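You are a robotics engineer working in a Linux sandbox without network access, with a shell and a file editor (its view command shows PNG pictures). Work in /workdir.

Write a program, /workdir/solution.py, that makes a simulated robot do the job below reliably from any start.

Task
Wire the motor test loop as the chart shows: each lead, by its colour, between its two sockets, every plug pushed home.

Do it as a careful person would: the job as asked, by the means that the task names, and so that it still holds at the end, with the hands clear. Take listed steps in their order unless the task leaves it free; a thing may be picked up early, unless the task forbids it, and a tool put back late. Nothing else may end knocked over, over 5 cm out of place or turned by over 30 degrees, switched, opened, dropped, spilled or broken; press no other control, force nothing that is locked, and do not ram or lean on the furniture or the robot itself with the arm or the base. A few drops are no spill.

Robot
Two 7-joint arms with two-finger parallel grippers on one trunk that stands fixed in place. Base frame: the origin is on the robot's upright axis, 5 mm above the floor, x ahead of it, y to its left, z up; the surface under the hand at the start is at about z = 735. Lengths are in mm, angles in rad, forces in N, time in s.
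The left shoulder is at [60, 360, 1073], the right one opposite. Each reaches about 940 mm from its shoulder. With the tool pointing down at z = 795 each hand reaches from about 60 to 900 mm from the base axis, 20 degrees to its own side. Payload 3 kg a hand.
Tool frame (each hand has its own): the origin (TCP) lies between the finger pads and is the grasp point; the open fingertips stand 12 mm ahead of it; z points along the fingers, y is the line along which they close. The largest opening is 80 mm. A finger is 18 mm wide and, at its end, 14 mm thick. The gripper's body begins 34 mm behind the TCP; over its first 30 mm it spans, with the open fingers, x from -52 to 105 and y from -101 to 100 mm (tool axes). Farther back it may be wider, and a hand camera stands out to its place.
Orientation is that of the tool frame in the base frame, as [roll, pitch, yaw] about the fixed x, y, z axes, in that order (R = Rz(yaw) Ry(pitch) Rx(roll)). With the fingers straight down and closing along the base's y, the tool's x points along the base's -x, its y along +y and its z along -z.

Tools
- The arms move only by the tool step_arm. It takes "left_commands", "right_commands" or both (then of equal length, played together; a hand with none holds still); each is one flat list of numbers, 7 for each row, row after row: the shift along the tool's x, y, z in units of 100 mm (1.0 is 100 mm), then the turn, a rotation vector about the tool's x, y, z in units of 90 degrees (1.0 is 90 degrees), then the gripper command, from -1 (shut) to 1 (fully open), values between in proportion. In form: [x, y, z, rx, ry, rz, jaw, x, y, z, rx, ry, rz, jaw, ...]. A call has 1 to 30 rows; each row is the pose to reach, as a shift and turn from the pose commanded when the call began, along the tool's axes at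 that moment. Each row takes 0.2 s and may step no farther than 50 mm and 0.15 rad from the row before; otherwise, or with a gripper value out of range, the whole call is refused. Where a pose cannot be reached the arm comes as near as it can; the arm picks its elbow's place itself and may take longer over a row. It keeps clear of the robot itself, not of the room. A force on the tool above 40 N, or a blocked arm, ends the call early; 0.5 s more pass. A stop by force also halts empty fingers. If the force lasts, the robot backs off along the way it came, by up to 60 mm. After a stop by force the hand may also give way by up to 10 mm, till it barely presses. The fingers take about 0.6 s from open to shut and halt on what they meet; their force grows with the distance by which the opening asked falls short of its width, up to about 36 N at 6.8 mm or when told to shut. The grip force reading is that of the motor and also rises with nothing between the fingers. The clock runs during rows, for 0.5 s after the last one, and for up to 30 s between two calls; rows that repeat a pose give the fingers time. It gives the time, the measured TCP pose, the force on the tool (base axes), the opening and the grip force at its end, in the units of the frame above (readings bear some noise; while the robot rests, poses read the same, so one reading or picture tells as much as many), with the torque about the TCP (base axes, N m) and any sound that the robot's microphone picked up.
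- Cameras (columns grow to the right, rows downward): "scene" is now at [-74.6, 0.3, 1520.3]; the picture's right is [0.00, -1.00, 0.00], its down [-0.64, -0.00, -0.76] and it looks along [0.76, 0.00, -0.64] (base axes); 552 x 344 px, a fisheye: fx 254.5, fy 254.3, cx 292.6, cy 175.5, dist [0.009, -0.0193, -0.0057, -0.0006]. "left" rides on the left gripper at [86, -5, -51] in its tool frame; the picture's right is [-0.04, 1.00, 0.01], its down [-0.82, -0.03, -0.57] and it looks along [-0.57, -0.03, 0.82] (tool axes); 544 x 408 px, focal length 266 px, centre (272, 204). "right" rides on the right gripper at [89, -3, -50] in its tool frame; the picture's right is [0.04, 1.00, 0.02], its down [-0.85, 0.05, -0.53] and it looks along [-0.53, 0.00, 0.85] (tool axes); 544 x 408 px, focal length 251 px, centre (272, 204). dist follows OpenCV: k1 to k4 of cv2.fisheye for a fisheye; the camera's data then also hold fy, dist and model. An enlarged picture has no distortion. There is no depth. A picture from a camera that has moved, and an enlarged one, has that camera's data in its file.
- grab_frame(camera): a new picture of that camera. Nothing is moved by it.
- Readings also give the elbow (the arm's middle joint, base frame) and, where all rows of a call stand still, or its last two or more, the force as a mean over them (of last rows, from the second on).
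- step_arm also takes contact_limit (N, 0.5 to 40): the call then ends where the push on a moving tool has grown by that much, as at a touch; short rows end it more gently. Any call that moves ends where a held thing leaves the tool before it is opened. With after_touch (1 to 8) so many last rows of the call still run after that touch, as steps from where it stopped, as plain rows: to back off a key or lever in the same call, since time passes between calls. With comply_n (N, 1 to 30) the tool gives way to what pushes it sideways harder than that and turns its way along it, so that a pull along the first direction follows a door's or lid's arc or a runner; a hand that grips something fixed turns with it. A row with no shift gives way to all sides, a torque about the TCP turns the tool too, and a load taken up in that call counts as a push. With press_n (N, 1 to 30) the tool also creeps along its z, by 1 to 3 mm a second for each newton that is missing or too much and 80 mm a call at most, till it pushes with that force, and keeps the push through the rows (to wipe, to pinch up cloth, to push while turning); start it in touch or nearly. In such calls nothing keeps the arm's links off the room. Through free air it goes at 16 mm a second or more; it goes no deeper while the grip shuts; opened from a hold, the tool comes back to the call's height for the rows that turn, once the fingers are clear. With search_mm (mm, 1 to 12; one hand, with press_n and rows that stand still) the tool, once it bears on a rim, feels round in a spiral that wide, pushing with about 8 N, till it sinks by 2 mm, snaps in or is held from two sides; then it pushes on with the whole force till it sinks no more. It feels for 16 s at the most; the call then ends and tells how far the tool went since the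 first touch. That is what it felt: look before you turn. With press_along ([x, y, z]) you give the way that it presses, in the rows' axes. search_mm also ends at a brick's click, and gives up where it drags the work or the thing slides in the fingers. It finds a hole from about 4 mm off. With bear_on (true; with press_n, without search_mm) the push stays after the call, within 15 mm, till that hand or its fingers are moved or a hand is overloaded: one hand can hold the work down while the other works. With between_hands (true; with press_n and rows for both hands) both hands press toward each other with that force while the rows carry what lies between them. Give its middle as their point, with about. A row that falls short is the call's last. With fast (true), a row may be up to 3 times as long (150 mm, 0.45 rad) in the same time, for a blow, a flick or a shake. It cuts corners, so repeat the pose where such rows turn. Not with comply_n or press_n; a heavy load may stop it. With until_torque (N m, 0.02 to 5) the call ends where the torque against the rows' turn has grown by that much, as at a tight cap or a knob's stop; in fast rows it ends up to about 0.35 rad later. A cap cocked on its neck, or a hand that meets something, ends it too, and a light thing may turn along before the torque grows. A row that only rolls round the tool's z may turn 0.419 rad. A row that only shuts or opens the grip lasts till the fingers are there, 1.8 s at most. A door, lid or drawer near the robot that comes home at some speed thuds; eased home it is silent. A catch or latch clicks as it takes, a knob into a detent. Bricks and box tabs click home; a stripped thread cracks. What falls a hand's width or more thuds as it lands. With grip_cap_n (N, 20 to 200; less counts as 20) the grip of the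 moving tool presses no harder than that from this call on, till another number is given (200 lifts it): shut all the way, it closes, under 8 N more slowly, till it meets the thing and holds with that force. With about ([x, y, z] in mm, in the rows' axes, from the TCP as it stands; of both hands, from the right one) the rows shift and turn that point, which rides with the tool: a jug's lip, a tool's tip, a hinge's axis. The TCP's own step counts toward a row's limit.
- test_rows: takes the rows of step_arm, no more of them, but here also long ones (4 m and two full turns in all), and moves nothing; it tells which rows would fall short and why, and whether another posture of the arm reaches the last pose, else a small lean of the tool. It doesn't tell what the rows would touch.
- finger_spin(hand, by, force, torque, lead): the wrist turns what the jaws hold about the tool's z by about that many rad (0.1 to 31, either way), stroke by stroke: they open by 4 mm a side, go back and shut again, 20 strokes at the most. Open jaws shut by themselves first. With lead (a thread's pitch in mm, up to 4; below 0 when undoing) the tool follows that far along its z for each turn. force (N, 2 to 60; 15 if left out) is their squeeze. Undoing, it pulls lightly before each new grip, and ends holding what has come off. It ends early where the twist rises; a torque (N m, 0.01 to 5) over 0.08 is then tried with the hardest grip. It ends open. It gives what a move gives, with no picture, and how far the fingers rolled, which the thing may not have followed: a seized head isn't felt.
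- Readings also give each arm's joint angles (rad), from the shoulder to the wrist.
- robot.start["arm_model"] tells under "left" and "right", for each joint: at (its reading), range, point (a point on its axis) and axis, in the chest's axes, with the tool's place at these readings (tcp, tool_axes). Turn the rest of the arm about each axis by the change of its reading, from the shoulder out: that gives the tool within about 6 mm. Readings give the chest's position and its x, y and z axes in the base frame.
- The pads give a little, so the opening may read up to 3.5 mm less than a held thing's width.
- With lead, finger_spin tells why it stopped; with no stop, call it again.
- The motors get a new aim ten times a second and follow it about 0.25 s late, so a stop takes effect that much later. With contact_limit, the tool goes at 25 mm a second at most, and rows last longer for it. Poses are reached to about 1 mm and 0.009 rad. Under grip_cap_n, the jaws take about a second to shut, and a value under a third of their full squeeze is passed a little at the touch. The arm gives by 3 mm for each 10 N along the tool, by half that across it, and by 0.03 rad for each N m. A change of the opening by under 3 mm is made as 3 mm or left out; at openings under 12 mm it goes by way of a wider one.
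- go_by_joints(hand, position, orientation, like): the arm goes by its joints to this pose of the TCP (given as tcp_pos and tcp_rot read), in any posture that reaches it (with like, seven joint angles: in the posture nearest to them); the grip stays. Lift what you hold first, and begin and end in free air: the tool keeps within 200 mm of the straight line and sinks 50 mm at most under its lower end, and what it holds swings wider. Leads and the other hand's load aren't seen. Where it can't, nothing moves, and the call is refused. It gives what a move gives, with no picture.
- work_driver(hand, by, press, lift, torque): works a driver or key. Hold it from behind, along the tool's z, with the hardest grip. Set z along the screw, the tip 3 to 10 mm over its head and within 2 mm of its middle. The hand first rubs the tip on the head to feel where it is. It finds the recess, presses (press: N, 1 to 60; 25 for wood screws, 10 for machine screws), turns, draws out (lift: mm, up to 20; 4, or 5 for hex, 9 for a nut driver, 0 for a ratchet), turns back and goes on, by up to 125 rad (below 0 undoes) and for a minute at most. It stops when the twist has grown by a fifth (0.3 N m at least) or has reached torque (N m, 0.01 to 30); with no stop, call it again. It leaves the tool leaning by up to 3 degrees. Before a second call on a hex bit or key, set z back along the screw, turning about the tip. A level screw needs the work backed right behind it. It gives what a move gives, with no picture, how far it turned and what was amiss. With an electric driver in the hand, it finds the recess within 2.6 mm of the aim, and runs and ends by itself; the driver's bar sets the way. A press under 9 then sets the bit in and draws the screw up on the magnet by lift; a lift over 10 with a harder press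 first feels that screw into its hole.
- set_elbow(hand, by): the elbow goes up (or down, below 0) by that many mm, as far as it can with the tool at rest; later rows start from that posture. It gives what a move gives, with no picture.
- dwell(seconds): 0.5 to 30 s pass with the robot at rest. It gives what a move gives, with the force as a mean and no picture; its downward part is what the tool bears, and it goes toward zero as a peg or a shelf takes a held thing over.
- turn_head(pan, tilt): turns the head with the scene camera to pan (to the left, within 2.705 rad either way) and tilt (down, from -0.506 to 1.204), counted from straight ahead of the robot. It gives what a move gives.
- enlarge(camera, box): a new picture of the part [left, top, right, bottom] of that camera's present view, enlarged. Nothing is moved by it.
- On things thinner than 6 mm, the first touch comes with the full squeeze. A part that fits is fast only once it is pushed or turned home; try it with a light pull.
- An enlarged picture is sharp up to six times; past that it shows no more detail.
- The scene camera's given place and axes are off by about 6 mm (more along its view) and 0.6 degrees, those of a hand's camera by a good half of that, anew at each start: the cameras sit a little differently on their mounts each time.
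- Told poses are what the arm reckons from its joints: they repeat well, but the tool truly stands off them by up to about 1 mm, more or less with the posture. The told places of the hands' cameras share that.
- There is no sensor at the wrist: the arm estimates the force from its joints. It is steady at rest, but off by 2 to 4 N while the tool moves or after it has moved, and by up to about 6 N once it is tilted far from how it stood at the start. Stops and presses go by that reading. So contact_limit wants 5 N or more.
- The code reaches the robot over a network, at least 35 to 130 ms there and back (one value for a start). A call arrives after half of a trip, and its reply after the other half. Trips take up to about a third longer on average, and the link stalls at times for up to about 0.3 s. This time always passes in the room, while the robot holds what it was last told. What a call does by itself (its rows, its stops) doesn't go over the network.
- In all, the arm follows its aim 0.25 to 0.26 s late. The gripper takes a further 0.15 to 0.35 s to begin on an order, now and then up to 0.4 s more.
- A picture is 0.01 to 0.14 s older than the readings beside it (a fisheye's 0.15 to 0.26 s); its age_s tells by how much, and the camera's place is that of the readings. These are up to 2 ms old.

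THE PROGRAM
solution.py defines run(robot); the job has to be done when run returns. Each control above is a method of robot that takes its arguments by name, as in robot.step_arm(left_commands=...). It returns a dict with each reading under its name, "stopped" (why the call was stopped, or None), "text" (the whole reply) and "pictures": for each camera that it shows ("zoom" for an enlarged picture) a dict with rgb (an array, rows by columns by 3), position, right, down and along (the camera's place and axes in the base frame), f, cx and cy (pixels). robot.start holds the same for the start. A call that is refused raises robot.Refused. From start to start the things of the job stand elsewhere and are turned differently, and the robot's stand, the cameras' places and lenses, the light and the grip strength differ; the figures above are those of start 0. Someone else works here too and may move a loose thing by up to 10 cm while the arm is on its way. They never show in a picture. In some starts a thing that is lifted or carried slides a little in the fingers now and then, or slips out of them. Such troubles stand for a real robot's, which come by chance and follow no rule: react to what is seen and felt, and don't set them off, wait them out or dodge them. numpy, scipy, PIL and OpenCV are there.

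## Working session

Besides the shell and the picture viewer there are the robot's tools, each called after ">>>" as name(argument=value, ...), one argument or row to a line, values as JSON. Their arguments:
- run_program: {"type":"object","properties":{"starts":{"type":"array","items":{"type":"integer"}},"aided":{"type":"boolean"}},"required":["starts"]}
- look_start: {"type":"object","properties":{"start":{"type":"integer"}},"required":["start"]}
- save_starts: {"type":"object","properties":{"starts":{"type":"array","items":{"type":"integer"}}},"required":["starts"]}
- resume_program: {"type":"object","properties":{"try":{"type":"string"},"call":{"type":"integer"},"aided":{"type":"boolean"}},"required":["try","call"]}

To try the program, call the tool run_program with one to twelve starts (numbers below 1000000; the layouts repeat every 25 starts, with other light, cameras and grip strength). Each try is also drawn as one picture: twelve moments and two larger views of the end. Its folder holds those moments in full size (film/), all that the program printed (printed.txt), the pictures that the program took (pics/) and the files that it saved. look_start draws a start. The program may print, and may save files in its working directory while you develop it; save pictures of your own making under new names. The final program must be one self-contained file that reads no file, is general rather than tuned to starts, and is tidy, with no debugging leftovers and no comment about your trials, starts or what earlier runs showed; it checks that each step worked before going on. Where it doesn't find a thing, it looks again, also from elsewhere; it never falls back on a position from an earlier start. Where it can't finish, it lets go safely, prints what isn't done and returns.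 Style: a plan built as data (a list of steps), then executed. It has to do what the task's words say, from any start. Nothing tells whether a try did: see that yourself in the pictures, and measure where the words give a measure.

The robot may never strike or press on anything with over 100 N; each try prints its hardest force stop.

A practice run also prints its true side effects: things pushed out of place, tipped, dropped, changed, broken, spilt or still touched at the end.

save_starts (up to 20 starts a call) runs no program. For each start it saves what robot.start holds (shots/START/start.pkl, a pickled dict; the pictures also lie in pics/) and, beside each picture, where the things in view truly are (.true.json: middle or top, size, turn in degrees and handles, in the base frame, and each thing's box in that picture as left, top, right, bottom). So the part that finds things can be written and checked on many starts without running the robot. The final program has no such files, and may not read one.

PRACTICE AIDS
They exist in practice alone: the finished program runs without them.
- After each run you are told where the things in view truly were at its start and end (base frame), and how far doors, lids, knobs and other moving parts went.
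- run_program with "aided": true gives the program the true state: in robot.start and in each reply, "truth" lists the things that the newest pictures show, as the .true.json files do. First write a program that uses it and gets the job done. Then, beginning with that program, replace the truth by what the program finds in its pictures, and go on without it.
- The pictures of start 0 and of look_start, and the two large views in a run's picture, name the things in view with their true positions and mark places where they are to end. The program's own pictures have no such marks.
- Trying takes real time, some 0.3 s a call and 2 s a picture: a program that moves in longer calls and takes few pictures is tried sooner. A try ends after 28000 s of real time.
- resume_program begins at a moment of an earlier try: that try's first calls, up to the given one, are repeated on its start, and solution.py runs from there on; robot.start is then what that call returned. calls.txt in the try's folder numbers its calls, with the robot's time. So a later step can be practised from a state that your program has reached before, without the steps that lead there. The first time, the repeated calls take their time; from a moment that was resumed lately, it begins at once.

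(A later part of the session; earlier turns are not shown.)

```bash
cd /workdir && ls -la . src dev && wc -l src/* && cat src/a_head.py src/b_view.py
```

```text
.:
total 108
drwxr-xr-x  9 agent agent  4096 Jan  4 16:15 .
drwxr-xr-x 22 root  root   4096 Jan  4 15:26 ..
drwxr-xr-x  2 agent agent  4096 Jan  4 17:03 __pycache__
drwxr-xr-x  3 agent agent  4096 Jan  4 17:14 dev
drwxr-xr-x  2 agent agent  4096 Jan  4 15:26 pics
drwxr-xr-x 21 agent agent  4096 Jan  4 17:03 runs
drwxr-xr-x 47 agent agent  4096 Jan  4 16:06 shots
-rw-r--r--  1 agent agent 72756 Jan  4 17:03 solution.py
drwxr-xr-x  2 agent agent  4096 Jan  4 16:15 src
drwxr-xr-x  3 agent agent  4096 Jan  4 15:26 start0

dev:
total 9644
drwxr-xr-x 3 agent agent    4096 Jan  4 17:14 .
drwxr-xr-x 9 agent agent    4096 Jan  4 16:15 ..
-rwxr-xr-x 1 agent agent     189 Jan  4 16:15 build.sh
-rw-r--r-- 1 agent agent    1588 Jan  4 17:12 dv.py
-rw-r--r-- 1 agent agent    1210 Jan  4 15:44 e1.py
-rw-r--r-- 1 agent agent    1368 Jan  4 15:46 e2.py
-rw-r--r-- 1 agent agent     388 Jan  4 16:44 e20.py
-rw-r--r-- 1 agent agent    2047 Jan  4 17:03 e21.py
-rw-r--r-- 1 agent agent     918 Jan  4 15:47 e3.py
-rw-r--r-- 1 agent agent    1655 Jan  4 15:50 e4.py
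-rw-r--r-- 1 agent agent    1242 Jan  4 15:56 e5.py
-rw-r--r-- 1 agent agent    4918 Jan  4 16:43 hooks.py
-rw-r--r-- 1 agent agent     360 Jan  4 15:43 lv.py
-rw-r--r-- 1 agent agent     854 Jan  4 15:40 m.py
-rw-r--r-- 1 agent agent     544 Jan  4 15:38 mont.py
-rw-r--r-- 1 agent agent 3245099 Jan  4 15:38 scene0.png
-rw-r--r-- 1 agent agent 3226897 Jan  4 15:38 scene1.png
-rw-r--r-- 1 agent agent 2623758 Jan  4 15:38 scene2.png
drwxr-xr-x 2 agent agent    4096 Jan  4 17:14 src_v1
-rw-r--r-- 1 agent agent    1335 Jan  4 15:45 t1.py
-rw-r--r-- 1 agent agent     680 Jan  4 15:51 t2.py
-rw-r--r-- 1 agent agent     909 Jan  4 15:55 t3.py
-rw-r--r-- 1 agent agent    1576 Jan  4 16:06 t4.py
-rw-r--r-- 1 agent agent     837 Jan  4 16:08 t5.py
-rw-r--r-- 1 agent agent    1580 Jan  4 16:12 t6.py
-rw-r--r-- 1 agent agent     324 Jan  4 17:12 t7.py
-rw-r--r-- 1 agent agent     815 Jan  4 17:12 t8.py
-rw-r--r-- 1 agent agent  366172 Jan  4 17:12 v.png
-rw-r--r-- 1 agent agent  297649 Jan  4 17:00 v2.png
-rw-r--r-- 1 agent agent    3848 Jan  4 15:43 xlib.py

src:
total 92
drwxr-xr-x 2 agent agent  4096 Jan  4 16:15 .
drwxr-xr-x 9 agent agent  4096 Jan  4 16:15 ..
-rw-r--r-- 1 agent agent  2435 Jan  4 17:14 a_head.py
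-rw-r--r-- 1 agent agent  8240 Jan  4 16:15 b_view.py
-rw-r--r-- 1 agent agent 16303 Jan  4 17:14 c_map.py
-rw-r--r-- 1 agent agent 10875 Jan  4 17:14 d_arm.py
-rw-r--r-- 1 agent agent 21566 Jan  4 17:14 e_plan.py
-rw-r--r-- 1 agent agent 16113 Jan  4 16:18 f_job.py
   83 src/a_head.py
  165 src/b_view.py
  305 src/c_map.py
  250 src/d_arm.py
  362 src/e_plan.py
  349 src/f_job.py
 1514 total
"""Wire the motor test loop: every lead goes between the two sockets that the chart gives its colour.

Lengths are in mm and angles in rad, in the robot's base frame unless said otherwise.
"""
import heapq
import itertools
from dataclasses import dataclass, replace

import cv2
import numpy as np
from scipy import ndimage, optimize, sparse
from scipy.sparse import csgraph
from scipy.spatial.transform import Rotation

UP = np.array([0.0, 0.0, 1.0])
COLOURS = ("red", "yellow", "green", "blue", "black")
BLACK, TABLE, OTHER, UNSEEN = 4, 5, 6, 7  # labels of a map; up to BLACK they are indices of COLOURS

# A plug, measured along its axis from the barrel's front face.
PIN, BARREL, CONE = 14.0, 28.0, 8.0
PLUG_RADIUS, CORD_RADIUS = 5.5, 2.0

# The boxes, whose front faces carry a black and a red socket each.
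BOXES = 5
SOCKET_RADIUS, SOCKET_HEIGHT = 10.6, 33.5
BOX_WIDTH, BOX_DEPTH, BOX_HEIGHT, BOX_FITTING_HEIGHT = 102.0, 66.0, 76.0, 116.0
ROUGH_TABLE_Z = 740.0  # only aims the first pictures


class Setback(Exception):
    """A step did not work."""


def along(heading):
    """Level unit vector(s) for heading(s) about the upright axis."""
    heading = np.asarray(heading, float)
    return np.stack([np.cos(heading), np.sin(heading), np.zeros_like(heading)], -1)


def across(heading):
    """Level unit vector(s) to the left of the heading(s)."""
    return along(np.asarray(heading) + np.pi / 2)


def heading_of(vector):
    return np.arctan2(vector[..., 1], vector[..., 0])


def wrap(angle):
    return (angle + np.pi) % (2 * np.pi) - np.pi


def length(vectors):
    return np.linalg.norm(vectors, axis=-1)


def grid(*axes):
    """All combinations of the given values, one to a row."""
    return np.stack(np.meshgrid(*axes, indexing="ij"), -1).reshape(-1, len(axes)).astype(float)


def blur(image, sigma):
    return cv2.GaussianBlur(np.asarray(image, np.float32), (0, 0), sigma)


def disc(radius):
    reach = np.arange(-int(radius), int(radius) + 1)
    return (np.hypot(*np.meshgrid(reach, reach)) <= radius).astype(np.uint8)


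def grow(mask, radius):
    return cv2.dilate(mask.astype(np.uint8), disc(radius)) > 0


def shrink(mask, radius):
    return cv2.erode(mask.astype(np.uint8), disc(radius)) > 0


def pick_pixels(image, pixels):
    """Values of a one-channel image at (column, row) positions."""
    return ndimage.map_coordinates(image, [pixels[..., 1], pixels[..., 0]], order=1, mode="nearest")


# ---------------------------------------------------------------- pictures

class View:
    """A pinhole picture; shift and turn, in the camera's axes, correct its told place."""

    def __init__(self, picture, shift=(0, 0, 0), turn=(0, 0, 0)):
        axes = np.column_stack([picture[name] for name in ("right", "down", "along")])
        self.picture = picture
        self.rgb = np.asarray(picture["rgb"], np.float32)
        self.logs = np.log(self.rgb + 12)
        self.origin = np.asarray(picture["position"], float) + axes @ np.asarray(shift, float)
        self.axes = axes @ Rotation.from_rotvec(turn).as_matrix()
        self.focal = picture["f"]
        self.centre = np.array([picture["cx"], picture["cy"]]) - 0.5
        self.size = np.array(self.rgb.shape[1::-1])

    def project(self, points):
        local = (np.asarray(points) - self.origin) @ self.axes
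        return self.centre + self.focal * local[..., :2] / np.maximum(local[..., 2:], 1.0)

    def shows(self, points, margin=1):
        pixels = self.project(points)
        return ((pixels >= margin) & (pixels <= self.size - 1 - margin)).all(-1)

    def pixels_per_mm(self, point):
        return self.focal / ((point - self.origin) @ self.axes[:, 2])

    def rays(self, pixels):
        flat = (np.asarray(pixels) - self.centre) / self.focal
        rays = flat @ self.axes[:, :2].T + self.axes[:, 2]
        return rays / length(rays)[..., None]

    def on_plane(self, pixels, point, normal=UP):
        rays = self.rays(pixels)
        return self.origin + rays * ((point - self.origin) @ normal / (rays @ normal))[..., None]

    def resample(self, points):
        """The picture's colours at a two-dimensional array of points."""
        pixels = np.clip(self.project(points), -9, 9999).astype(np.float32)
        return cv2.remap(self.rgb, pixels, None, cv2.INTER_LINEAR, borderMode=cv2.BORDER_REPLICATE)


def meet(origins, points):
    """The point nearest to the sight lines from origins through points, and the widest miss."""
    rays = np.subtract(points, origins)
    rays /= length(rays)[:, None]
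    squash = np.eye(3) - rays[:, :, None] * rays[:, None, :]
    point = np.linalg.solve(squash.sum(0), np.einsum("nij,nj->i", squash, origins))
    return point, length(np.einsum("nij,nj->ni", squash, point - np.asarray(origins))).max()


def spot_contrast(image, radius):
    """How much round spots stand out from what lies to their left, to their right and above."""
    smooth = blur(image, 0.4 * radius)
    gap = int(round(1.7 * radius))
    around = [np.roll(smooth, shift, axis) for shift, axis in ((gap, 1), (-gap, 1), (gap, 0))]
    return smooth - np.max(around, axis=0)


def find_terminals(view, near, radius, pitches, gap):
    """Pixels of a level row of five pairs of a black and a red spot, from the left; else None.

    The row lies about as high and as far off as the point near. pitches bounds the step from
    pair to pair, and gap is the share of that step between the two spots of a pair.
    """
    size = radius * view.pixels_per_mm(near)
    red = spot_contrast(view.logs[..., 0] - view.logs[..., 1], size)
    dark = spot_contrast(-view.logs.max(-1), size)
    spots = []
    for contrast in (dark, red):
        rows, columns = np.nonzero((contrast == ndimage.maximum_filter(contrast, int(3 * size)))
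                                   & (contrast > 0.08))
        best = np.argsort(-contrast[rows, columns])[:150]
        pixels = np.column_stack([columns, rows])[best].astype(float)
        if len(pixels) < BOXES:
            return None
        spots.append((pixels, view.on_plane(pixels, near), contrast[rows, columns][best]))
    best_score, best_row = 0.0, None
    for first, last in itertools.permutations(spots[1][1][:60], 2):
        step = (last - first) / (BOXES - 1)
        pitch = length(step)
        if not pitches[0] < pitch < pitches[1] or step[1] > -0.75 * pitch:
            continue
        row, score, hits = np.zeros((2 * BOXES, 2)), 0.0, 0
        for side, (pixels, points, strength) in enumerate(spots):
            wanted = view.project(first + np.outer(np.arange(BOXES) - gap * (1 - side), step))
            misses = length(wanted[:, None] - pixels)
            nearest, hit = misses.argmin(1), misses.min(1) < 0.8 * size
            row[side::2] = np.where(hit[:, None], pixels[nearest], wanted)
            score += np.minimum(strength[nearest], 0.6)[hit].sum()
            hits += hit.sum()
        if hits >= 2 * BOXES - 1 and score > best_score:
            best_score, best_row = score, row
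    return best_row


def read_wiring(view, terminals):
    """For each colour, the two terminals of the chart from which its line hangs; else None."""
    ideal = np.array([[1.1, -0.1], [0.15, -1.2], [-0.7, -0.55], [-0.45, 0.6], [0.0, 0.0]])
    spacing = length(terminals[1::2] - terminals[::2]).mean()
    ink = blur(view.logs.min(-1), 0.6)
    slants = grid(np.linspace(-0.5, 0.5, 41), [1.0])
    found = []
    for terminal in terminals:
        tracks = terminal + slants[:, None] * spacing * np.linspace(0.45, 1.2, 12)[:, None]
        track = tracks[pick_pixels(ink, tracks[:, 5:]).mean(1).argmin()]
        found.append([np.median(pick_pixels(view.logs[..., c], track)) for c in range(3)])
    found = np.array(found)
    cost = length((found[:, [0, 2]] - found[:, [1]])[:, None] - ideal)
    colour_of = optimize.linear_sum_assignment(np.repeat(cost, 2, axis=1))[1] // 2
    if (colour_of != cost.argmin(1)).sum() > 1:
        return None
    return {colour: np.flatnonzero(colour_of == i).tolist() for i, colour in enumerate(COLOURS)}


def find_socket(view, guess, heading, is_red, reach):
    """The middle of a socket's disc within reach of guess, by its light rim; else None.

    The sight line to it is exact; its distance is rough.
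    """
    angles = np.arange(28) * np.pi / 14
    spokes = np.outer(np.cos(angles), across(heading)) + np.outer(np.sin(angles), UP)
    warmth = view.logs[..., 0] - view.logs[..., 1]
    scale = view.pixels_per_mm(guess)
    centre = guess
    for step, count, stretch in ((1.0, reach, 0.05), (0.3, 5, 0.012), (0.08, 5, 0.004)):
        offsets = grid(*[np.arange(-count, count + 1) * step] * 2, [0])
        tries = view.origin + (centre + offsets - view.origin) * (1 + stretch * np.arange(-3, 4))[:, None, None]
        tries = tries.reshape(-1, 1, 3)
        light = blur(view.logs[..., 1], max(0.6, 0.4 * step * scale))
        gap = max(0.7 * step, 0.8 / scale)
        outside, inside = (pick_pixels(light, view.project(tries + spokes * (SOCKET_RADIUS + side * gap)))
                           for side in (1, -1))
        red = pick_pixels(warmth, view.project(tries + spokes[::4] * 7)).mean(1) > 0.55
        scores = np.tanh((outside - inside) / 0.4).mean(1) * (red == is_red)
        centre = tries[scores.argmax(), 0]
    whole = view.shows(centre + spokes * (SOCKET_RADIUS + 1)).all()
    return centre if whole and scores.max() > 0.6 else None


def finger_shift(view, position, rotation, opening):
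    """The shift of a hand's camera, in its own axes, that puts the pads where they are seen."""
    dark, light = [], []
    for side in (-1, 1):
        for z in np.linspace(-3.5, 8.5, 12):
            dark.append([8.8, side * (opening / 2 + 8.45), z])
            light.append([8.8, side * (opening / 2 + 10.45), z])
        for y in side * (opening / 2 + np.linspace(1, 7, 6)):
            dark += [[8.8, y, 8.7], [-8.8, y, -4.0]]
            light += [[8.8, y, 11.2], [-8.8, y, -6.8]]
    edges = position + np.add(dark, light) / 2 @ rotation.T
    outward = np.subtract(light, dark) / 2 @ rotation.T
    brightness = view.logs.mean(-1)
    shift = np.zeros(3)
    for step, count in ((1.0, 12), (0.4, 4), (0.1, 6)):
        smooth = blur(brightness, max(0.8, 0.4 * step * view.pixels_per_mm(position)))
        shifts = shift + grid(*[np.arange(-count, count + 1) * step] * 3)
        moved = edges - (shifts @ view.axes.T)[:, None]
        gap = outward * max(step, 0.25)
        rise = pick_pixels(smooth, view.project(moved + gap)) - pick_pixels(smooth, view.project(moved - gap))
        scores = np.tanh(rise).mean(1)
        shift = shifts[scores.argmax()]
    return shift if scores.max() > 0.3 else None
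```

```bash
cd /workdir && cat src/c_map.py
```

```text
# ---------------------------------------------------------------- the table and what lies on it

class Bench:
    """The row of boxes. Its own axes run into the sockets, to the left and up from the table."""

    def __init__(self, sockets):
        self.sockets = np.array(sockets)
        self.heading = heading_of(self.sockets[:2].mean(0) - self.sockets[-2:].mean(0)) - np.pi / 2
        self.axes = np.array([along(self.heading), across(self.heading), UP])
        self.origin = self.sockets.mean(0) - SOCKET_HEIGHT * UP
        self.half_length = length(self.sockets[0] - self.sockets[-1]) / 2
        self.outline = None  # corners of the table top, once it has been seen

    @property
    def table_z(self):
        return self.origin[2]

    def local(self, points):
        return (np.asarray(points) - self.origin) @ self.axes.T

    def world(self, points):
        return self.origin + np.asarray(points, float) @ self.axes

    def at_height(self, points, height):
        return np.asarray(points) * [1, 1, 0] + (self.table_z + height) * UP

    def blocks(self):
        """Low and high corners, in the bench's axes, of the boxes and the fittings on them."""
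        blocks = []
        for foot in self.local(self.sockets.reshape(BOXES, 2, 3).mean(1)) * [1, 1, 0]:
            blocks.append((foot + [0, -BOX_WIDTH / 2, 0], foot + [BOX_DEPTH, BOX_WIDTH / 2, BOX_HEIGHT]))
            blocks.append((foot + [10, -42, BOX_HEIGHT], foot + [BOX_DEPTH - 10, 42, BOX_FITTING_HEIGHT]))
        return blocks

    def hulls(self):
        return [self.world(grid(*zip(low, high))) for low, high in self.blocks()]


@dataclass
class Plug:
    colour: str
    front: np.ndarray  # middle of the barrel's front face
    heading: float  # the way that the pin points
    score: float = 0.0

    def behind(self, distance):
        return self.front - distance * along(self.heading)


@dataclass
class Cord:
    """Points on a lead, its headings there towards a chosen place, and how far along it that is."""
    points: np.ndarray
    headings: np.ndarray
    distances: np.ndarray

    def where(self, mask):
        return Cord(self.points[mask], self.headings[mask], self.distances[mask])


def label_pixels(rgb, usable, surely_table, cell):
    """Labels for a picture from above, and the mask of what looks like the bare table top."""
    smooth = blur(rgb, 0.7)
    logs = np.log(smooth + 12)
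    table = np.median(logs[surely_table if surely_table.sum() * cell ** 2 > 3000 else usable], axis=0)
    tint = logs - logs[..., 1:2]
    off_tint = np.abs(tint - (table - table[1])).max(-1)
    off_light = np.abs(logs[..., 1] - table[1])
    plain = shrink(usable & (off_tint < 0.17) & (off_light < 0.6), 1.5)
    for _ in range(2):
        weight = blur(plain, 9 / cell)[..., None] + 0.01
        ground = (blur(logs * plain[..., None], 9 / cell) + 0.01 * table) / weight
        red, green, blue = np.moveaxis(logs - ground, -1, 0)
        plain &= np.abs(green) < 0.15
    warm, cool = tint[..., 0], tint[..., 2]
    light = (red + green) / 2
    glaring = (smooth[..., 0] > 225) & (light > 0.2) & (green - blue > -0.1)
    greyish = np.abs(warm - cool) < 0.55 * (ground[..., 0] - ground[..., 2])
    tests = {
        "red": (warm > 0.6) & (red - green > 0.3),
        "green": (warm < -0.22) & (red - green < -0.3) & (cool < -0.15),
        "blue": (cool > 0.15) & (cool - warm > 0.3),
        "yellow": (((1.4 * light - blue > 0.3) & (green - blue > 0.08)) | glaring) & (red - green < 0.2),
    }
    apart = ~grow(np.any(list(tests.values()), axis=0), 2.5 / cell)
    dark = (light < -0.9) | ((light < -0.55) & (greyish | (red - blue < -0.15)))
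    sheen = (greyish & grow(dark & apart, 3 / cell)) | shrink(grow(dark & apart, 2 / cell), 2 / cell)
    core = ((dark | sheen) & apart) | (light < -1.1)
    tests["black"] = core | (grow(core, 1.5 / cell) & (light < -0.4))
    odd = (np.abs(red - green) > 0.14) | (np.abs(blue - green) > 0.18) | (green > 0.3) | dark
    labels = np.select([~usable, *tests.values(), odd], [UNSEEN, *map(COLOURS.index, tests), OTHER], TABLE)
    return labels.astype(np.uint8), plain & (off_light < 0.33)


class TableMap:
    """What some views show on the table, as a grid of labels along the base's x and y."""

    def __init__(self, bench, views, corners, cell, height, hulls=()):
        self.bench, self.cell, self.eye = bench, cell, views[0].origin
        self.low = bench.at_height(np.min(corners, axis=0), height)
        shape = tuple((np.ptp(corners, axis=0)[:2] / cell).astype(int) + 1)
        points = self.points(np.indices(shape).transpose(1, 2, 0))
        self.labels = np.full(shape, UNSEEN, np.uint8)
        self.bare = np.zeros(shape, bool)
        self.on_table = self.inside([bench.outline]) if bench.outline is not None else np.ones(shape, bool)
        shadows = [self.seen_at(hull) for hull in bench.hulls() + list(hulls) if hull[:, 2].min() < self.eye[2] - 20]
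        free = self.on_table & ~grow(self.inside(shadows), 1.5 / cell)
        before = self.inside([bench.world(grid([-250, 0], [-300, 400], [0]))])
        for view in views:
            usable = free & view.shows(points)
            if usable.sum() * cell ** 2 < 1500:
                continue
            window = ndimage.find_objects(usable.astype(np.uint8))[0]
            labels, bare = label_pixels(view.resample(points[window]), usable[window], (usable & before)[window], cell)
            self.labels[window] = np.where(self.labels[window] == UNSEEN, labels, self.labels[window])
            self.bare[window] |= bare
        self.drop_shadows(bench.local(points)[..., 0] < -8)
        self.bulky = self.find_bulky() & (np.abs(bench.local(points)[..., 1]) > bench.half_length)
        self.labels[self.bulky] = OTHER
        self.traces, self.distances = {}, {}

    def points(self, indices):
        indices = np.asarray(indices, float)
        return self.low + np.concatenate([indices * self.cell, np.zeros_like(indices[..., :1])], -1)

    def indices(self, points):
        return (np.asarray(points) - self.low)[..., :2] / self.cell

    def at(self, image, points):
        return pick_pixels(image, self.indices(points)[..., ::-1])

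    def seen_at(self, points, z=None):
        """Where the sight lines through points meet the level z, by default that of the map."""
        drop = np.maximum(self.eye[2] - points[..., 2:], 15.0)
        return self.eye + (points - self.eye) * (self.eye[2] - (self.low[2] if z is None else z)) / drop

    def inside(self, hulls):
        mask = np.zeros(self.labels.shape, np.uint8)
        for hull in hulls:
            cv2.fillConvexPoly(mask, cv2.convexHull(np.round(self.indices(hull)[:, ::-1]).astype(np.int32)), 1)
        return mask > 0

    def table_outline(self):
        top = grow(shrink(self.bare, 3 / self.cell), 10 / self.cell)
        parts, _ = ndimage.label(shrink(top, 9 / self.cell))
        cells = np.argwhere(parts == np.bincount(parts.ravel())[1:].argmax() + 1)
        return self.points(cv2.convexHull(cells.astype(np.int32))[:, 0])

    def drop_shadows(self, before_boxes):
        """Dark patches that lie wholly between the boxes are no part of the black lead."""
        black = self.labels == BLACK
        self.labels[black & ~ndimage.binary_propagation(black & before_boxes, mask=grow(black, 1.5))] = OTHER

    def find_bulky(self):
        """Things other than leads: patches that are too broad for a plug and have no cord."""
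        cords = np.zeros(self.labels.shape, bool)
        for index in range(len(COLOURS)):
            mask = self.labels == index
            parts, count = ndimage.label(grow(mask, 1.5 / self.cell))
            spans = [max(s.stop - s.start for s in box) * self.cell for box in ndimage.find_objects(parts)]
            cords |= np.r_[False, np.greater(spans, 62)][parts]
        things = (self.labels != TABLE) & (self.labels != UNSEEN) & ~grow(cords, 2 / self.cell)
        cores = shrink(grow(things, 3 / self.cell), 11.5 / self.cell)
        return grow(cores, 12 / self.cell) & ~cords

    def plugs(self, colour):
        """Loose plugs of a colour, the clearest first: broad stretches in which a cord ends."""
        own = self.labels == COLOURS.index(colour)
        unsure = (grow((self.labels < TABLE) & ~own, 1 / self.cell) | (self.labels == UNSEEN)) & ~own
        present = blur(own + 0.5 * unsure, 0.8 / self.cell)
        absent = 1 - blur(own, 0.8 / self.cell)
        seeds = np.argwhere(blur(own, 3 / self.cell) > 0.72)
        seeds = self.points(seeds[(seeds % max(1, round(2 / self.cell)) == 0).all(1)])
        poses = np.array([[x, y, h] for x, y, _ in seeds for h in np.arange(32) * np.pi / 16]).reshape(-1, 3)
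        scores = self.plug_scores(poses, present, absent)
        found = []
        while len(poses) and scores.max() > 0.45 and len(found) < 6:
            pose = poses[scores.argmax()]
            keep = length(poses[:, :2] - pose[:2]) > 10
            poses, scores = poses[keep], scores[keep]
            for step in (1.0, 0.3):
                tries = pose + grid(*[np.arange(-3, 4) * step] * 3) * [1, 1, 0.05]
                fits = self.plug_scores(tries, present, absent)
                pose = tries[fits >= fits.max() - 0.004].mean(0)
            middle = self.seen_at(np.r_[pose[:2], self.low[2]], self.bench.table_z + PLUG_RADIUS)
            plug = Plug(colour, middle + BARREL / 2 * along(pose[2]), wrap(pose[2]), fits.max())
            if plug.score > 0.55 and all(length(middle - p.behind(BARREL / 2)) > 9 for p in found):
                found.append(plug)
        return sorted(found, key=lambda plug: -plug.score)

    def plug_scores(self, poses, present, absent):
        """How well plugs fit whose barrels have these middles and headings (x, y, heading)."""
        middles = np.column_stack([poses[:, :2], np.full(len(poses), self.low[2])])
        ahead, aside = along(poses[:, 2]), across(poses[:, 2])
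        slant = (middles - self.eye) / (self.eye[2] - self.low[2])
        wide = PLUG_RADIUS * np.hypot(1, (slant * aside).sum(1))
        long = BARREL / 2 + 0.7 * PLUG_RADIUS * np.abs((slant * ahead).sum(1))

        def probe(image, spots):
            """Spots are given in half lengths and half widths of the barrel as it is seen."""
            return self.at(image, middles[:, None] + (ahead * long[:, None])[:, None] * spots[:, :1]
                           + (aside * wide[:, None])[:, None] * spots[:, 1:])

        stations = np.linspace(-0.75, 0.75, 6)
        parts = [
            probe(present, grid(stations, [-0.75, 0.75])).mean(1),
            probe(present, grid([0.9], [-0.5, 0, 0.5])).mean(1),
            probe(present, grid([-1.1, -1.3, -1.5], [0])).mean(1),
            probe(present, grid([-2.5], np.linspace(-1.6, 1.6, 13))).max(1) / 0.8,
            probe(absent, grid(stations, [-1.3, 1.3])).mean(1),
            probe(absent, grid([1.12, 1.25], [-0.7, 0.7])).mean(1),
            probe(absent, grid([2.3], np.linspace(-1, 1, 7))).min(1) * 0.35 + 0.65,
        ]
        return np.prod(np.clip(parts, 0.02, 1), axis=0) ** 0.5

    def barrel_seen(self, colour, point, heading, stations):
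        """For each station ahead of a point, whether the colour is as broad there as a barrel."""
        own = (self.labels == COLOURS.index(colour)).astype(np.float32)
        axis = point + np.outer(stations, along(heading))
        return np.mean([self.at(own, axis + aside * across(heading)) for aside in np.linspace(-5, 5, 11)], axis=0) > 0.62

    def trace(self, colour):
        """Points along a cord, its headings there (either way round), and the links between them.

        Links also span the stretches on which the cord is hidden.
        """
        if colour not in self.traces:
            own = self.labels == COLOURS.index(colour)
            ridge = blur(own, 1.5 / self.cell)
            crest = ridge > np.maximum(0.45, 0.93 * ndimage.maximum_filter(ridge, int(3 / self.cell) | 1))
            cells = np.argwhere(own & crest)
            cells = cells[np.argsort(-blur(own, 2.5 / self.cell)[tuple(cells.T)])]
            cells = cells[np.unique(cells // round(7 / self.cell), axis=0, return_index=True)[1]]
            dx, dy = np.gradient(ridge)
            twice = [blur(part, 3 / self.cell)[tuple(cells.T)] for part in (2 * dx * dy, dx * dx - dy * dy)]
            points = self.points(cells)
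            gaps = length(points[:, None] - points)
            between = points[:, None] + (points - points[:, None]) * np.linspace(0.1, 0.9, 9)[:, None, None, None]
            covered = self.at(self.distances_to(self.labels != TABLE), between).max(0) < 2.5
            links = np.where(gaps < np.where(covered, 220, 22), gaps + 0.2 * np.maximum(gaps - 14, 0), 0)
            self.traces[colour] = points, np.arctan2(*twice) / 2 + np.pi / 2, sparse.csr_matrix(links)
        return self.traces[colour]

    def cord(self, colour, start):
        """The part of a lead that can be followed from the point start."""
        points, headings, links = self.trace(colour)
        if not len(points):
            return Cord(points, headings, np.zeros(0))
        points = self.seen_at(points, self.bench.table_z + CORD_RADIUS)
        gaps = length((points - start)[:, :2])
        distances = csgraph.dijkstra(links, indices=gaps.argmin()) + gaps.min()
        points, headings, distances = (values[np.isfinite(distances)] for values in (points, headings, distances))
        steps, gains = points - points[:, None], distances - distances[:, None]
        near = (length(steps) < 22) & (np.abs(gains) < 30)
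        away = (np.einsum("ijk,ik->ij", steps, along(headings)) * gains * near).sum(1) > 0
        return Cord(points, wrap(headings + np.pi * away), distances)

    def clearances(self, colour):
        """Two images: the distance to the lead of this colour, and to everything else."""
        if colour not in self.distances:
            own = self.labels == COLOURS.index(colour)
            odd = (self.labels == OTHER) | (self.labels == BLACK)
            odd = grow(shrink(odd & ~grow(own, 3 / self.cell), 1.1 / self.cell), 1.1 / self.cell)
            foreign = (odd | ((self.labels < BLACK) & ~own)).astype(np.uint8)
            for other in set(COLOURS) - {colour}:
                points, _, links = self.trace(other)
                solid = ((links > 0).sum(1) - (links > 14).sum(1)).A1 > 0
                for ends in np.transpose(csgraph.minimum_spanning_tree(links[solid][:, solid]).nonzero()):
                    first, last = np.round(self.indices(points[solid][ends])[:, ::-1]).astype(int).tolist()
                    cv2.line(foreign, first, last, 1, round(3 / self.cell))
            foreign[self.labels == UNSEEN] = 0
            self.distances[colour] = self.distances_to(own), self.distances_to(foreign > 0)
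        return self.distances[colour]

    def distances_to(self, mask):
        return np.minimum(cv2.distanceTransform((~mask).astype(np.uint8), cv2.DIST_L2, 5) * self.cell, 999)


class Skyline:
    """The heights above the table that a hand has to clear: boxes, seated plugs, other things."""

    CELL = 2.0
    LOW = np.array([-520.0, -700.0])
    SHAPE = (380, 750)

    def __init__(self, bench, survey, seated):
        self.bench = bench
        cells = self.LOW + np.indices(self.SHAPE).transpose(1, 2, 0) * self.CELL
        floor = bench.world(np.dstack([cells, np.zeros(self.SHAPE)]))
        heights = 38.0 * (survey.at(survey.bulky.astype(np.float32), floor) > 0.5)
        plugs = [(foot + [-BARREL - CONE - 12, -7, 0], foot + [0, 7, PLUG_RADIUS])
                 for foot in bench.local(bench.sockets[list(seated)])]
        for low, high in bench.blocks() + plugs:
            under = ((cells >= low[:2]) & (cells <= high[:2])).all(-1)
            heights[under] = np.maximum(heights[under], high[2])
        self.heights = cv2.dilate(heights, disc(5 / self.CELL))

    def clears(self, points):
        """Whether all points, along the last axis but one, are above what stands there."""
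        local = self.bench.local(points)
        cells = np.clip(np.round((local[..., :2] - self.LOW) / self.CELL), 0, np.subtract(self.SHAPE, 1)).astype(int)
        heights = self.heights[cells[..., 0], cells[..., 1]]
        return ((heights == 0) | (local[..., 2] > heights + 3)).all(-1)
```

```bash
cd /workdir && cat src/d_arm.py
```

```text
# ---------------------------------------------------------------- the robot

FINGER_TIP, FINGER_HALF_WIDTH, FINGER_THICKNESS = 12.0, 9.0, 14.5
PARK_JOINTS = [-0.19, -0.24, 0.0, 2.31, 0.0, 1.07, -1.76]


def tool_axes(heading, tilt):
    """Tool rotation(s) with the camera towards heading and the fingers tilted that way too."""
    level, tilt = along(heading), np.asarray(tilt, float)[..., None]
    x = np.cos(tilt) * level + np.sin(tilt) * UP
    z = np.sin(tilt) * level - np.cos(tilt) * UP
    return np.stack([x, np.cross(z, x), z], -1)


def finger_drop(tilt):
    """How far the lowest edge of the fingers is below the TCP."""
    return FINGER_TIP * np.cos(tilt) + FINGER_HALF_WIDTH * np.abs(np.sin(tilt))


def finger_hulls(opening):
    """Corner points of the two fingers, in the tool's axes."""
    finger = np.vstack([grid([-9, 9], [0, FINGER_THICKNESS], [FINGER_TIP, -5]), grid([-11, 11], [10, 27], [-24, -35])])
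    return [(finger + [0, opening / 2, 0]) * [1, side, 1] for side in (-1, 1)]


@dataclass(frozen=True)
class Pose:
    position: np.ndarray
    heading: float  # not wrapped: it also tells which way round the wrist is turned
    tilt: float

    @property
    def axes(self):
        return tool_axes(self.heading, self.tilt)

    def shifted(self, by):
        return replace(self, position=self.position + by)

    def at_z(self, z):
        return self.shifted((z - self.position[2]) * UP)


def interpolate(poses, step, turn=0.13):
    """The poses after the first, with as many between them as the step and the turn call for."""
    path = []
    for a, b in zip(poses, poses[1:]):
        shift, swing, lean = b.position - a.position, b.heading - a.heading, b.tilt - a.tilt
        count = int(max(length(shift) / step, np.hypot(swing, lean) / turn)) + 1
        path += [Pose(a.position + part * shift, a.heading + part * swing, a.tilt + part * lean)
                 for part in np.arange(1, count + 1) / count]
    return path


def enlarge(robot, camera, size, pixel, zoom, square=False):
    half = (np.full(2, size[0]) if square else np.asarray(size)) / zoom / 2
    middle = np.clip(pixel, half, size - half)
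    return robot.enlarge(camera=camera, box=np.r_[middle - half, middle + half].tolist())["pictures"]["zoom"]


class Head:
    """The scene camera, a fisheye of which only enlarged, undistorted parts are used."""

    def __init__(self, robot):
        self.robot = robot
        self.frame = None
        self.shift, self.turn = np.zeros(3), np.zeros(3)

    def aim(self, pan, tilt):
        self.robot.turn_head(pan=float(pan), tilt=float(tilt))
        self.robot.dwell(seconds=0.5)
        self.frame = self.robot.grab_frame(camera="scene")["pictures"]["scene"]

    def look(self, point, zoom):
        frame = View(self.frame, self.shift, self.turn)
        local = (point - frame.origin) @ frame.axes
        radius = max(length(local[:2]), 1e-6)
        angle = np.arctan2(radius, local[2])
        angle *= 1 + sum(k * angle ** (2 * i + 2) for i, k in enumerate(self.frame.get("dist", ())))
        pixel = frame.centre + frame.focal * angle * local[:2] / radius
        return View(enlarge(self.robot, "scene", frame.size, pixel, zoom, square=True), self.shift, self.turn)

    def register(self, picture, pixels, points):
        """Correct the camera's place so that the points fall on their pixels."""
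        def misfit(guess):
            misses = View(picture, guess[:3], guess[3:]).project(points) - pixels
            return np.r_[misses.ravel() / 0.5, guess[:3] / 6, guess[3:] / 0.01]

        fit = optimize.least_squares(misfit, np.zeros(6), x_scale=[6] * 3 + [0.01] * 3, loss="soft_l1").x
        self.shift, self.turn = fit[:3], fit[3:]


class Arm:
    """One arm with its gripper and camera."""

    def __init__(self, robot, name):
        self.robot, self.name = robot, name
        self.side = 1 if name == "left" else -1
        self.reply = robot.start
        self.shoulder = np.add(robot.start["chest position"], robot.start["arm_model"][name]["point"][0])
        self.park_pose = Pose(self.shoulder + [460, self.side * 90, 10], self.side * np.pi / 2, 0.0)
        self.asked_opening = self.opening
        self.sounds = []
        self.take_measured_as_aim()
        frame = View(robot.start["pictures"][name])
        self.frame = frame
        self.camera_axes = self.axes.T @ frame.axes
        self.camera_place = self.axes.T @ (frame.origin - self.position)
        self.camera_shift = np.zeros(3)

    # Readings

    @property
    def position(self):
        return np.array(self.reply[f"{self.name}_tcp_pos"])

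    @property
    def axes(self):
        return Rotation.from_euler("xyz", self.reply[f"{self.name}_tcp_rot"]).as_matrix()

    @property
    def opening(self):
        return self.reply[f"{self.name}_opening"]

    @property
    def force(self):
        return np.array(self.reply[f"{self.name}_wrist_force"])

    def to_base(self, points):
        return self.position + np.asarray(points) @ self.axes.T

    def to_tool(self, points):
        return (np.asarray(points) - self.position) @ self.axes

    def take_measured_as_aim(self):
        heading = self.wrist_heading(heading_of(self.axes[:, 1]) + np.pi / 2, self.position)
        tilt = np.arctan2(self.axes[:, 2] @ along(heading), -self.axes[2, 2])
        self.aim, self.aim_axes = Pose(self.position, float(heading), float(tilt)), self.axes

    # Reach and shape

    def wrist_heading(self, heading, position):
        """The heading, give or take full turns, that is nearest the middle of the wrist's range."""
        middle = heading_of(position - self.shoulder) + self.side * 1.95
        return middle + wrap(heading - middle)

    def strain(self, position, heading, tilt):
        """0 for an easy pose, 1 and more where the arm is too stretched or the wrist too twisted."""
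        fingers = tool_axes(heading, tilt)[..., 2]
        span = self.shoulder - (position - 210 * fingers)
        axial = (span * fingers).sum(-1)
        stretch = np.hypot(axial, np.sqrt(np.maximum(length(span) ** 2 - axial ** 2, 0)) - 88)
        twist = np.abs(heading - heading_of(position - self.shoulder) - self.side * 1.95)
        return np.maximum(np.maximum((stretch - 640) / 66, (twist - 2.1) / 0.45), 0)

    def shape(self, opening=24):
        """Points on the outside of the hand, in the tool's axes."""
        width = np.linspace(-102, 102, 17)
        camera = self.camera_place + grid([-16, 0, 16], [-16, 0, 16], [-30, 0]) @ self.camera_axes.T
        return np.vstack([*finger_hulls(opening), camera, grid([-20, 0, 20], width, [-34]),
                          grid([-26, 26], width, [-65]), grid([-32, 32], width[::2], [-100]),
                          grid([-53], [-18, 0, 18], [-44, -85])])

    def passes(self, skyline, poses, opening=24):
        """Whether the hand, and a plug in it, stay clear of what stands along this way."""
        shape = np.vstack([self.shape(opening), [[28, 0, 30]]])
        path = [poses[0]] + interpolate(poses, 12)
        return skyline.clears(np.vstack([pose.position + shape @ pose.axes.T for pose in path]))

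    def can_follow(self, poses):
        rows = self.rows(interpolate([self.aim, *poses], 400, 0.9))
        try:
            return "short" not in self.robot.test_rows(**rows)["text"]
        except self.robot.Refused:
            return False

    # Moves

    def rows(self, poses):
        rows = [np.r_[(pose.position - self.aim.position) @ self.aim_axes / 100,
                      Rotation.from_matrix(self.aim_axes.T @ pose.axes).as_rotvec() / (np.pi / 2),
                      np.clip(self.asked_opening / 40 - 1, -1, 1)] for pose in poses]
        return {f"{self.name}_commands": np.concatenate(rows).tolist()}

    def send(self, poses, **options):
        """Play one call's rows; tells whether they ran to their end."""
        self.reply = self.robot.step_arm(**self.rows(poses), **options)
        self.sounds.append(str(self.reply.get("heard", "")))
        whole = not self.reply["stopped"] and "out of reach" not in self.reply["text"]
        if whole and "press_n" not in options:
            self.aim, self.aim_axes = poses[-1], poses[-1].axes
        else:
            self.take_measured_as_aim()
        return whole

    def try_move(self, *poses, step=40, opening=None, **options):
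        if opening is not None:
            self.asked_opening = opening
        path = interpolate([self.aim, *poses], step)
        return all(self.send(path[i:i + 22], **options) for i in range(0, len(path), 22))

    def move(self, *poses, **options):
        if not self.try_move(*poses, **options):
            raise Setback(f"the {self.name} arm did not get there ({self.reply['stopped'] or 'out of reach'})")

    def set_opening(self, opening):
        self.try_move(self.aim, opening=opening)

    def press(self, direction, force, **options):
        way = (direction @ self.aim_axes).tolist()
        self.send([self.aim] * (3 if options else 12), press_n=force, press_along=way, **options)

    def park(self, clear_z):
        """Go up to clear_z, then out of the scene camera's way, and into the usual posture."""
        if self.aim is self.park_pose:
            return
        for _ in range(3):
            if (self.try_move(self.aim.at_z(max(clear_z, self.aim.position[2])))
                    and self.try_move(self.park_pose, step=48)):
                break
        else:
            if self.position[2] < clear_z - 30:
                raise Setback(f"the {self.name} arm cannot get clear")
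        try:
            self.reply = self.robot.go_by_joints(
                hand=self.name, position=self.park_pose.position.tolist(), like=PARK_JOINTS,
                orientation=Rotation.from_matrix(self.park_pose.axes).as_euler("xyz").tolist())
        except self.robot.Refused:
            pass
        self.take_measured_as_aim()
        if length(self.position - self.park_pose.position) < 3:
            self.aim, self.aim_axes = self.park_pose, self.park_pose.axes

    # Camera

    def look(self, point=None, zoom=1):
        if point is None:
            return View(self.robot.grab_frame(camera=self.name)["pictures"][self.name], self.camera_shift)
        local = (self.to_tool(point) - self.camera_place) @ self.camera_axes - self.camera_shift
        pixel = self.frame.centre + self.frame.focal * local[:2] / local[2]
        return View(enlarge(self.robot, self.name, self.frame.size, pixel, zoom), self.camera_shift)

    def calibrate_camera(self):
        """Correct the camera's place by where it sees the fingers; tells whether that worked."""
        view = View(self.look(self.to_base([5, 0, 3]), 2.1).picture)
        shift = finger_shift(view, self.position, self.axes, self.opening)
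        if shift is not None:
            self.camera_shift = shift
        return shift is not None
```

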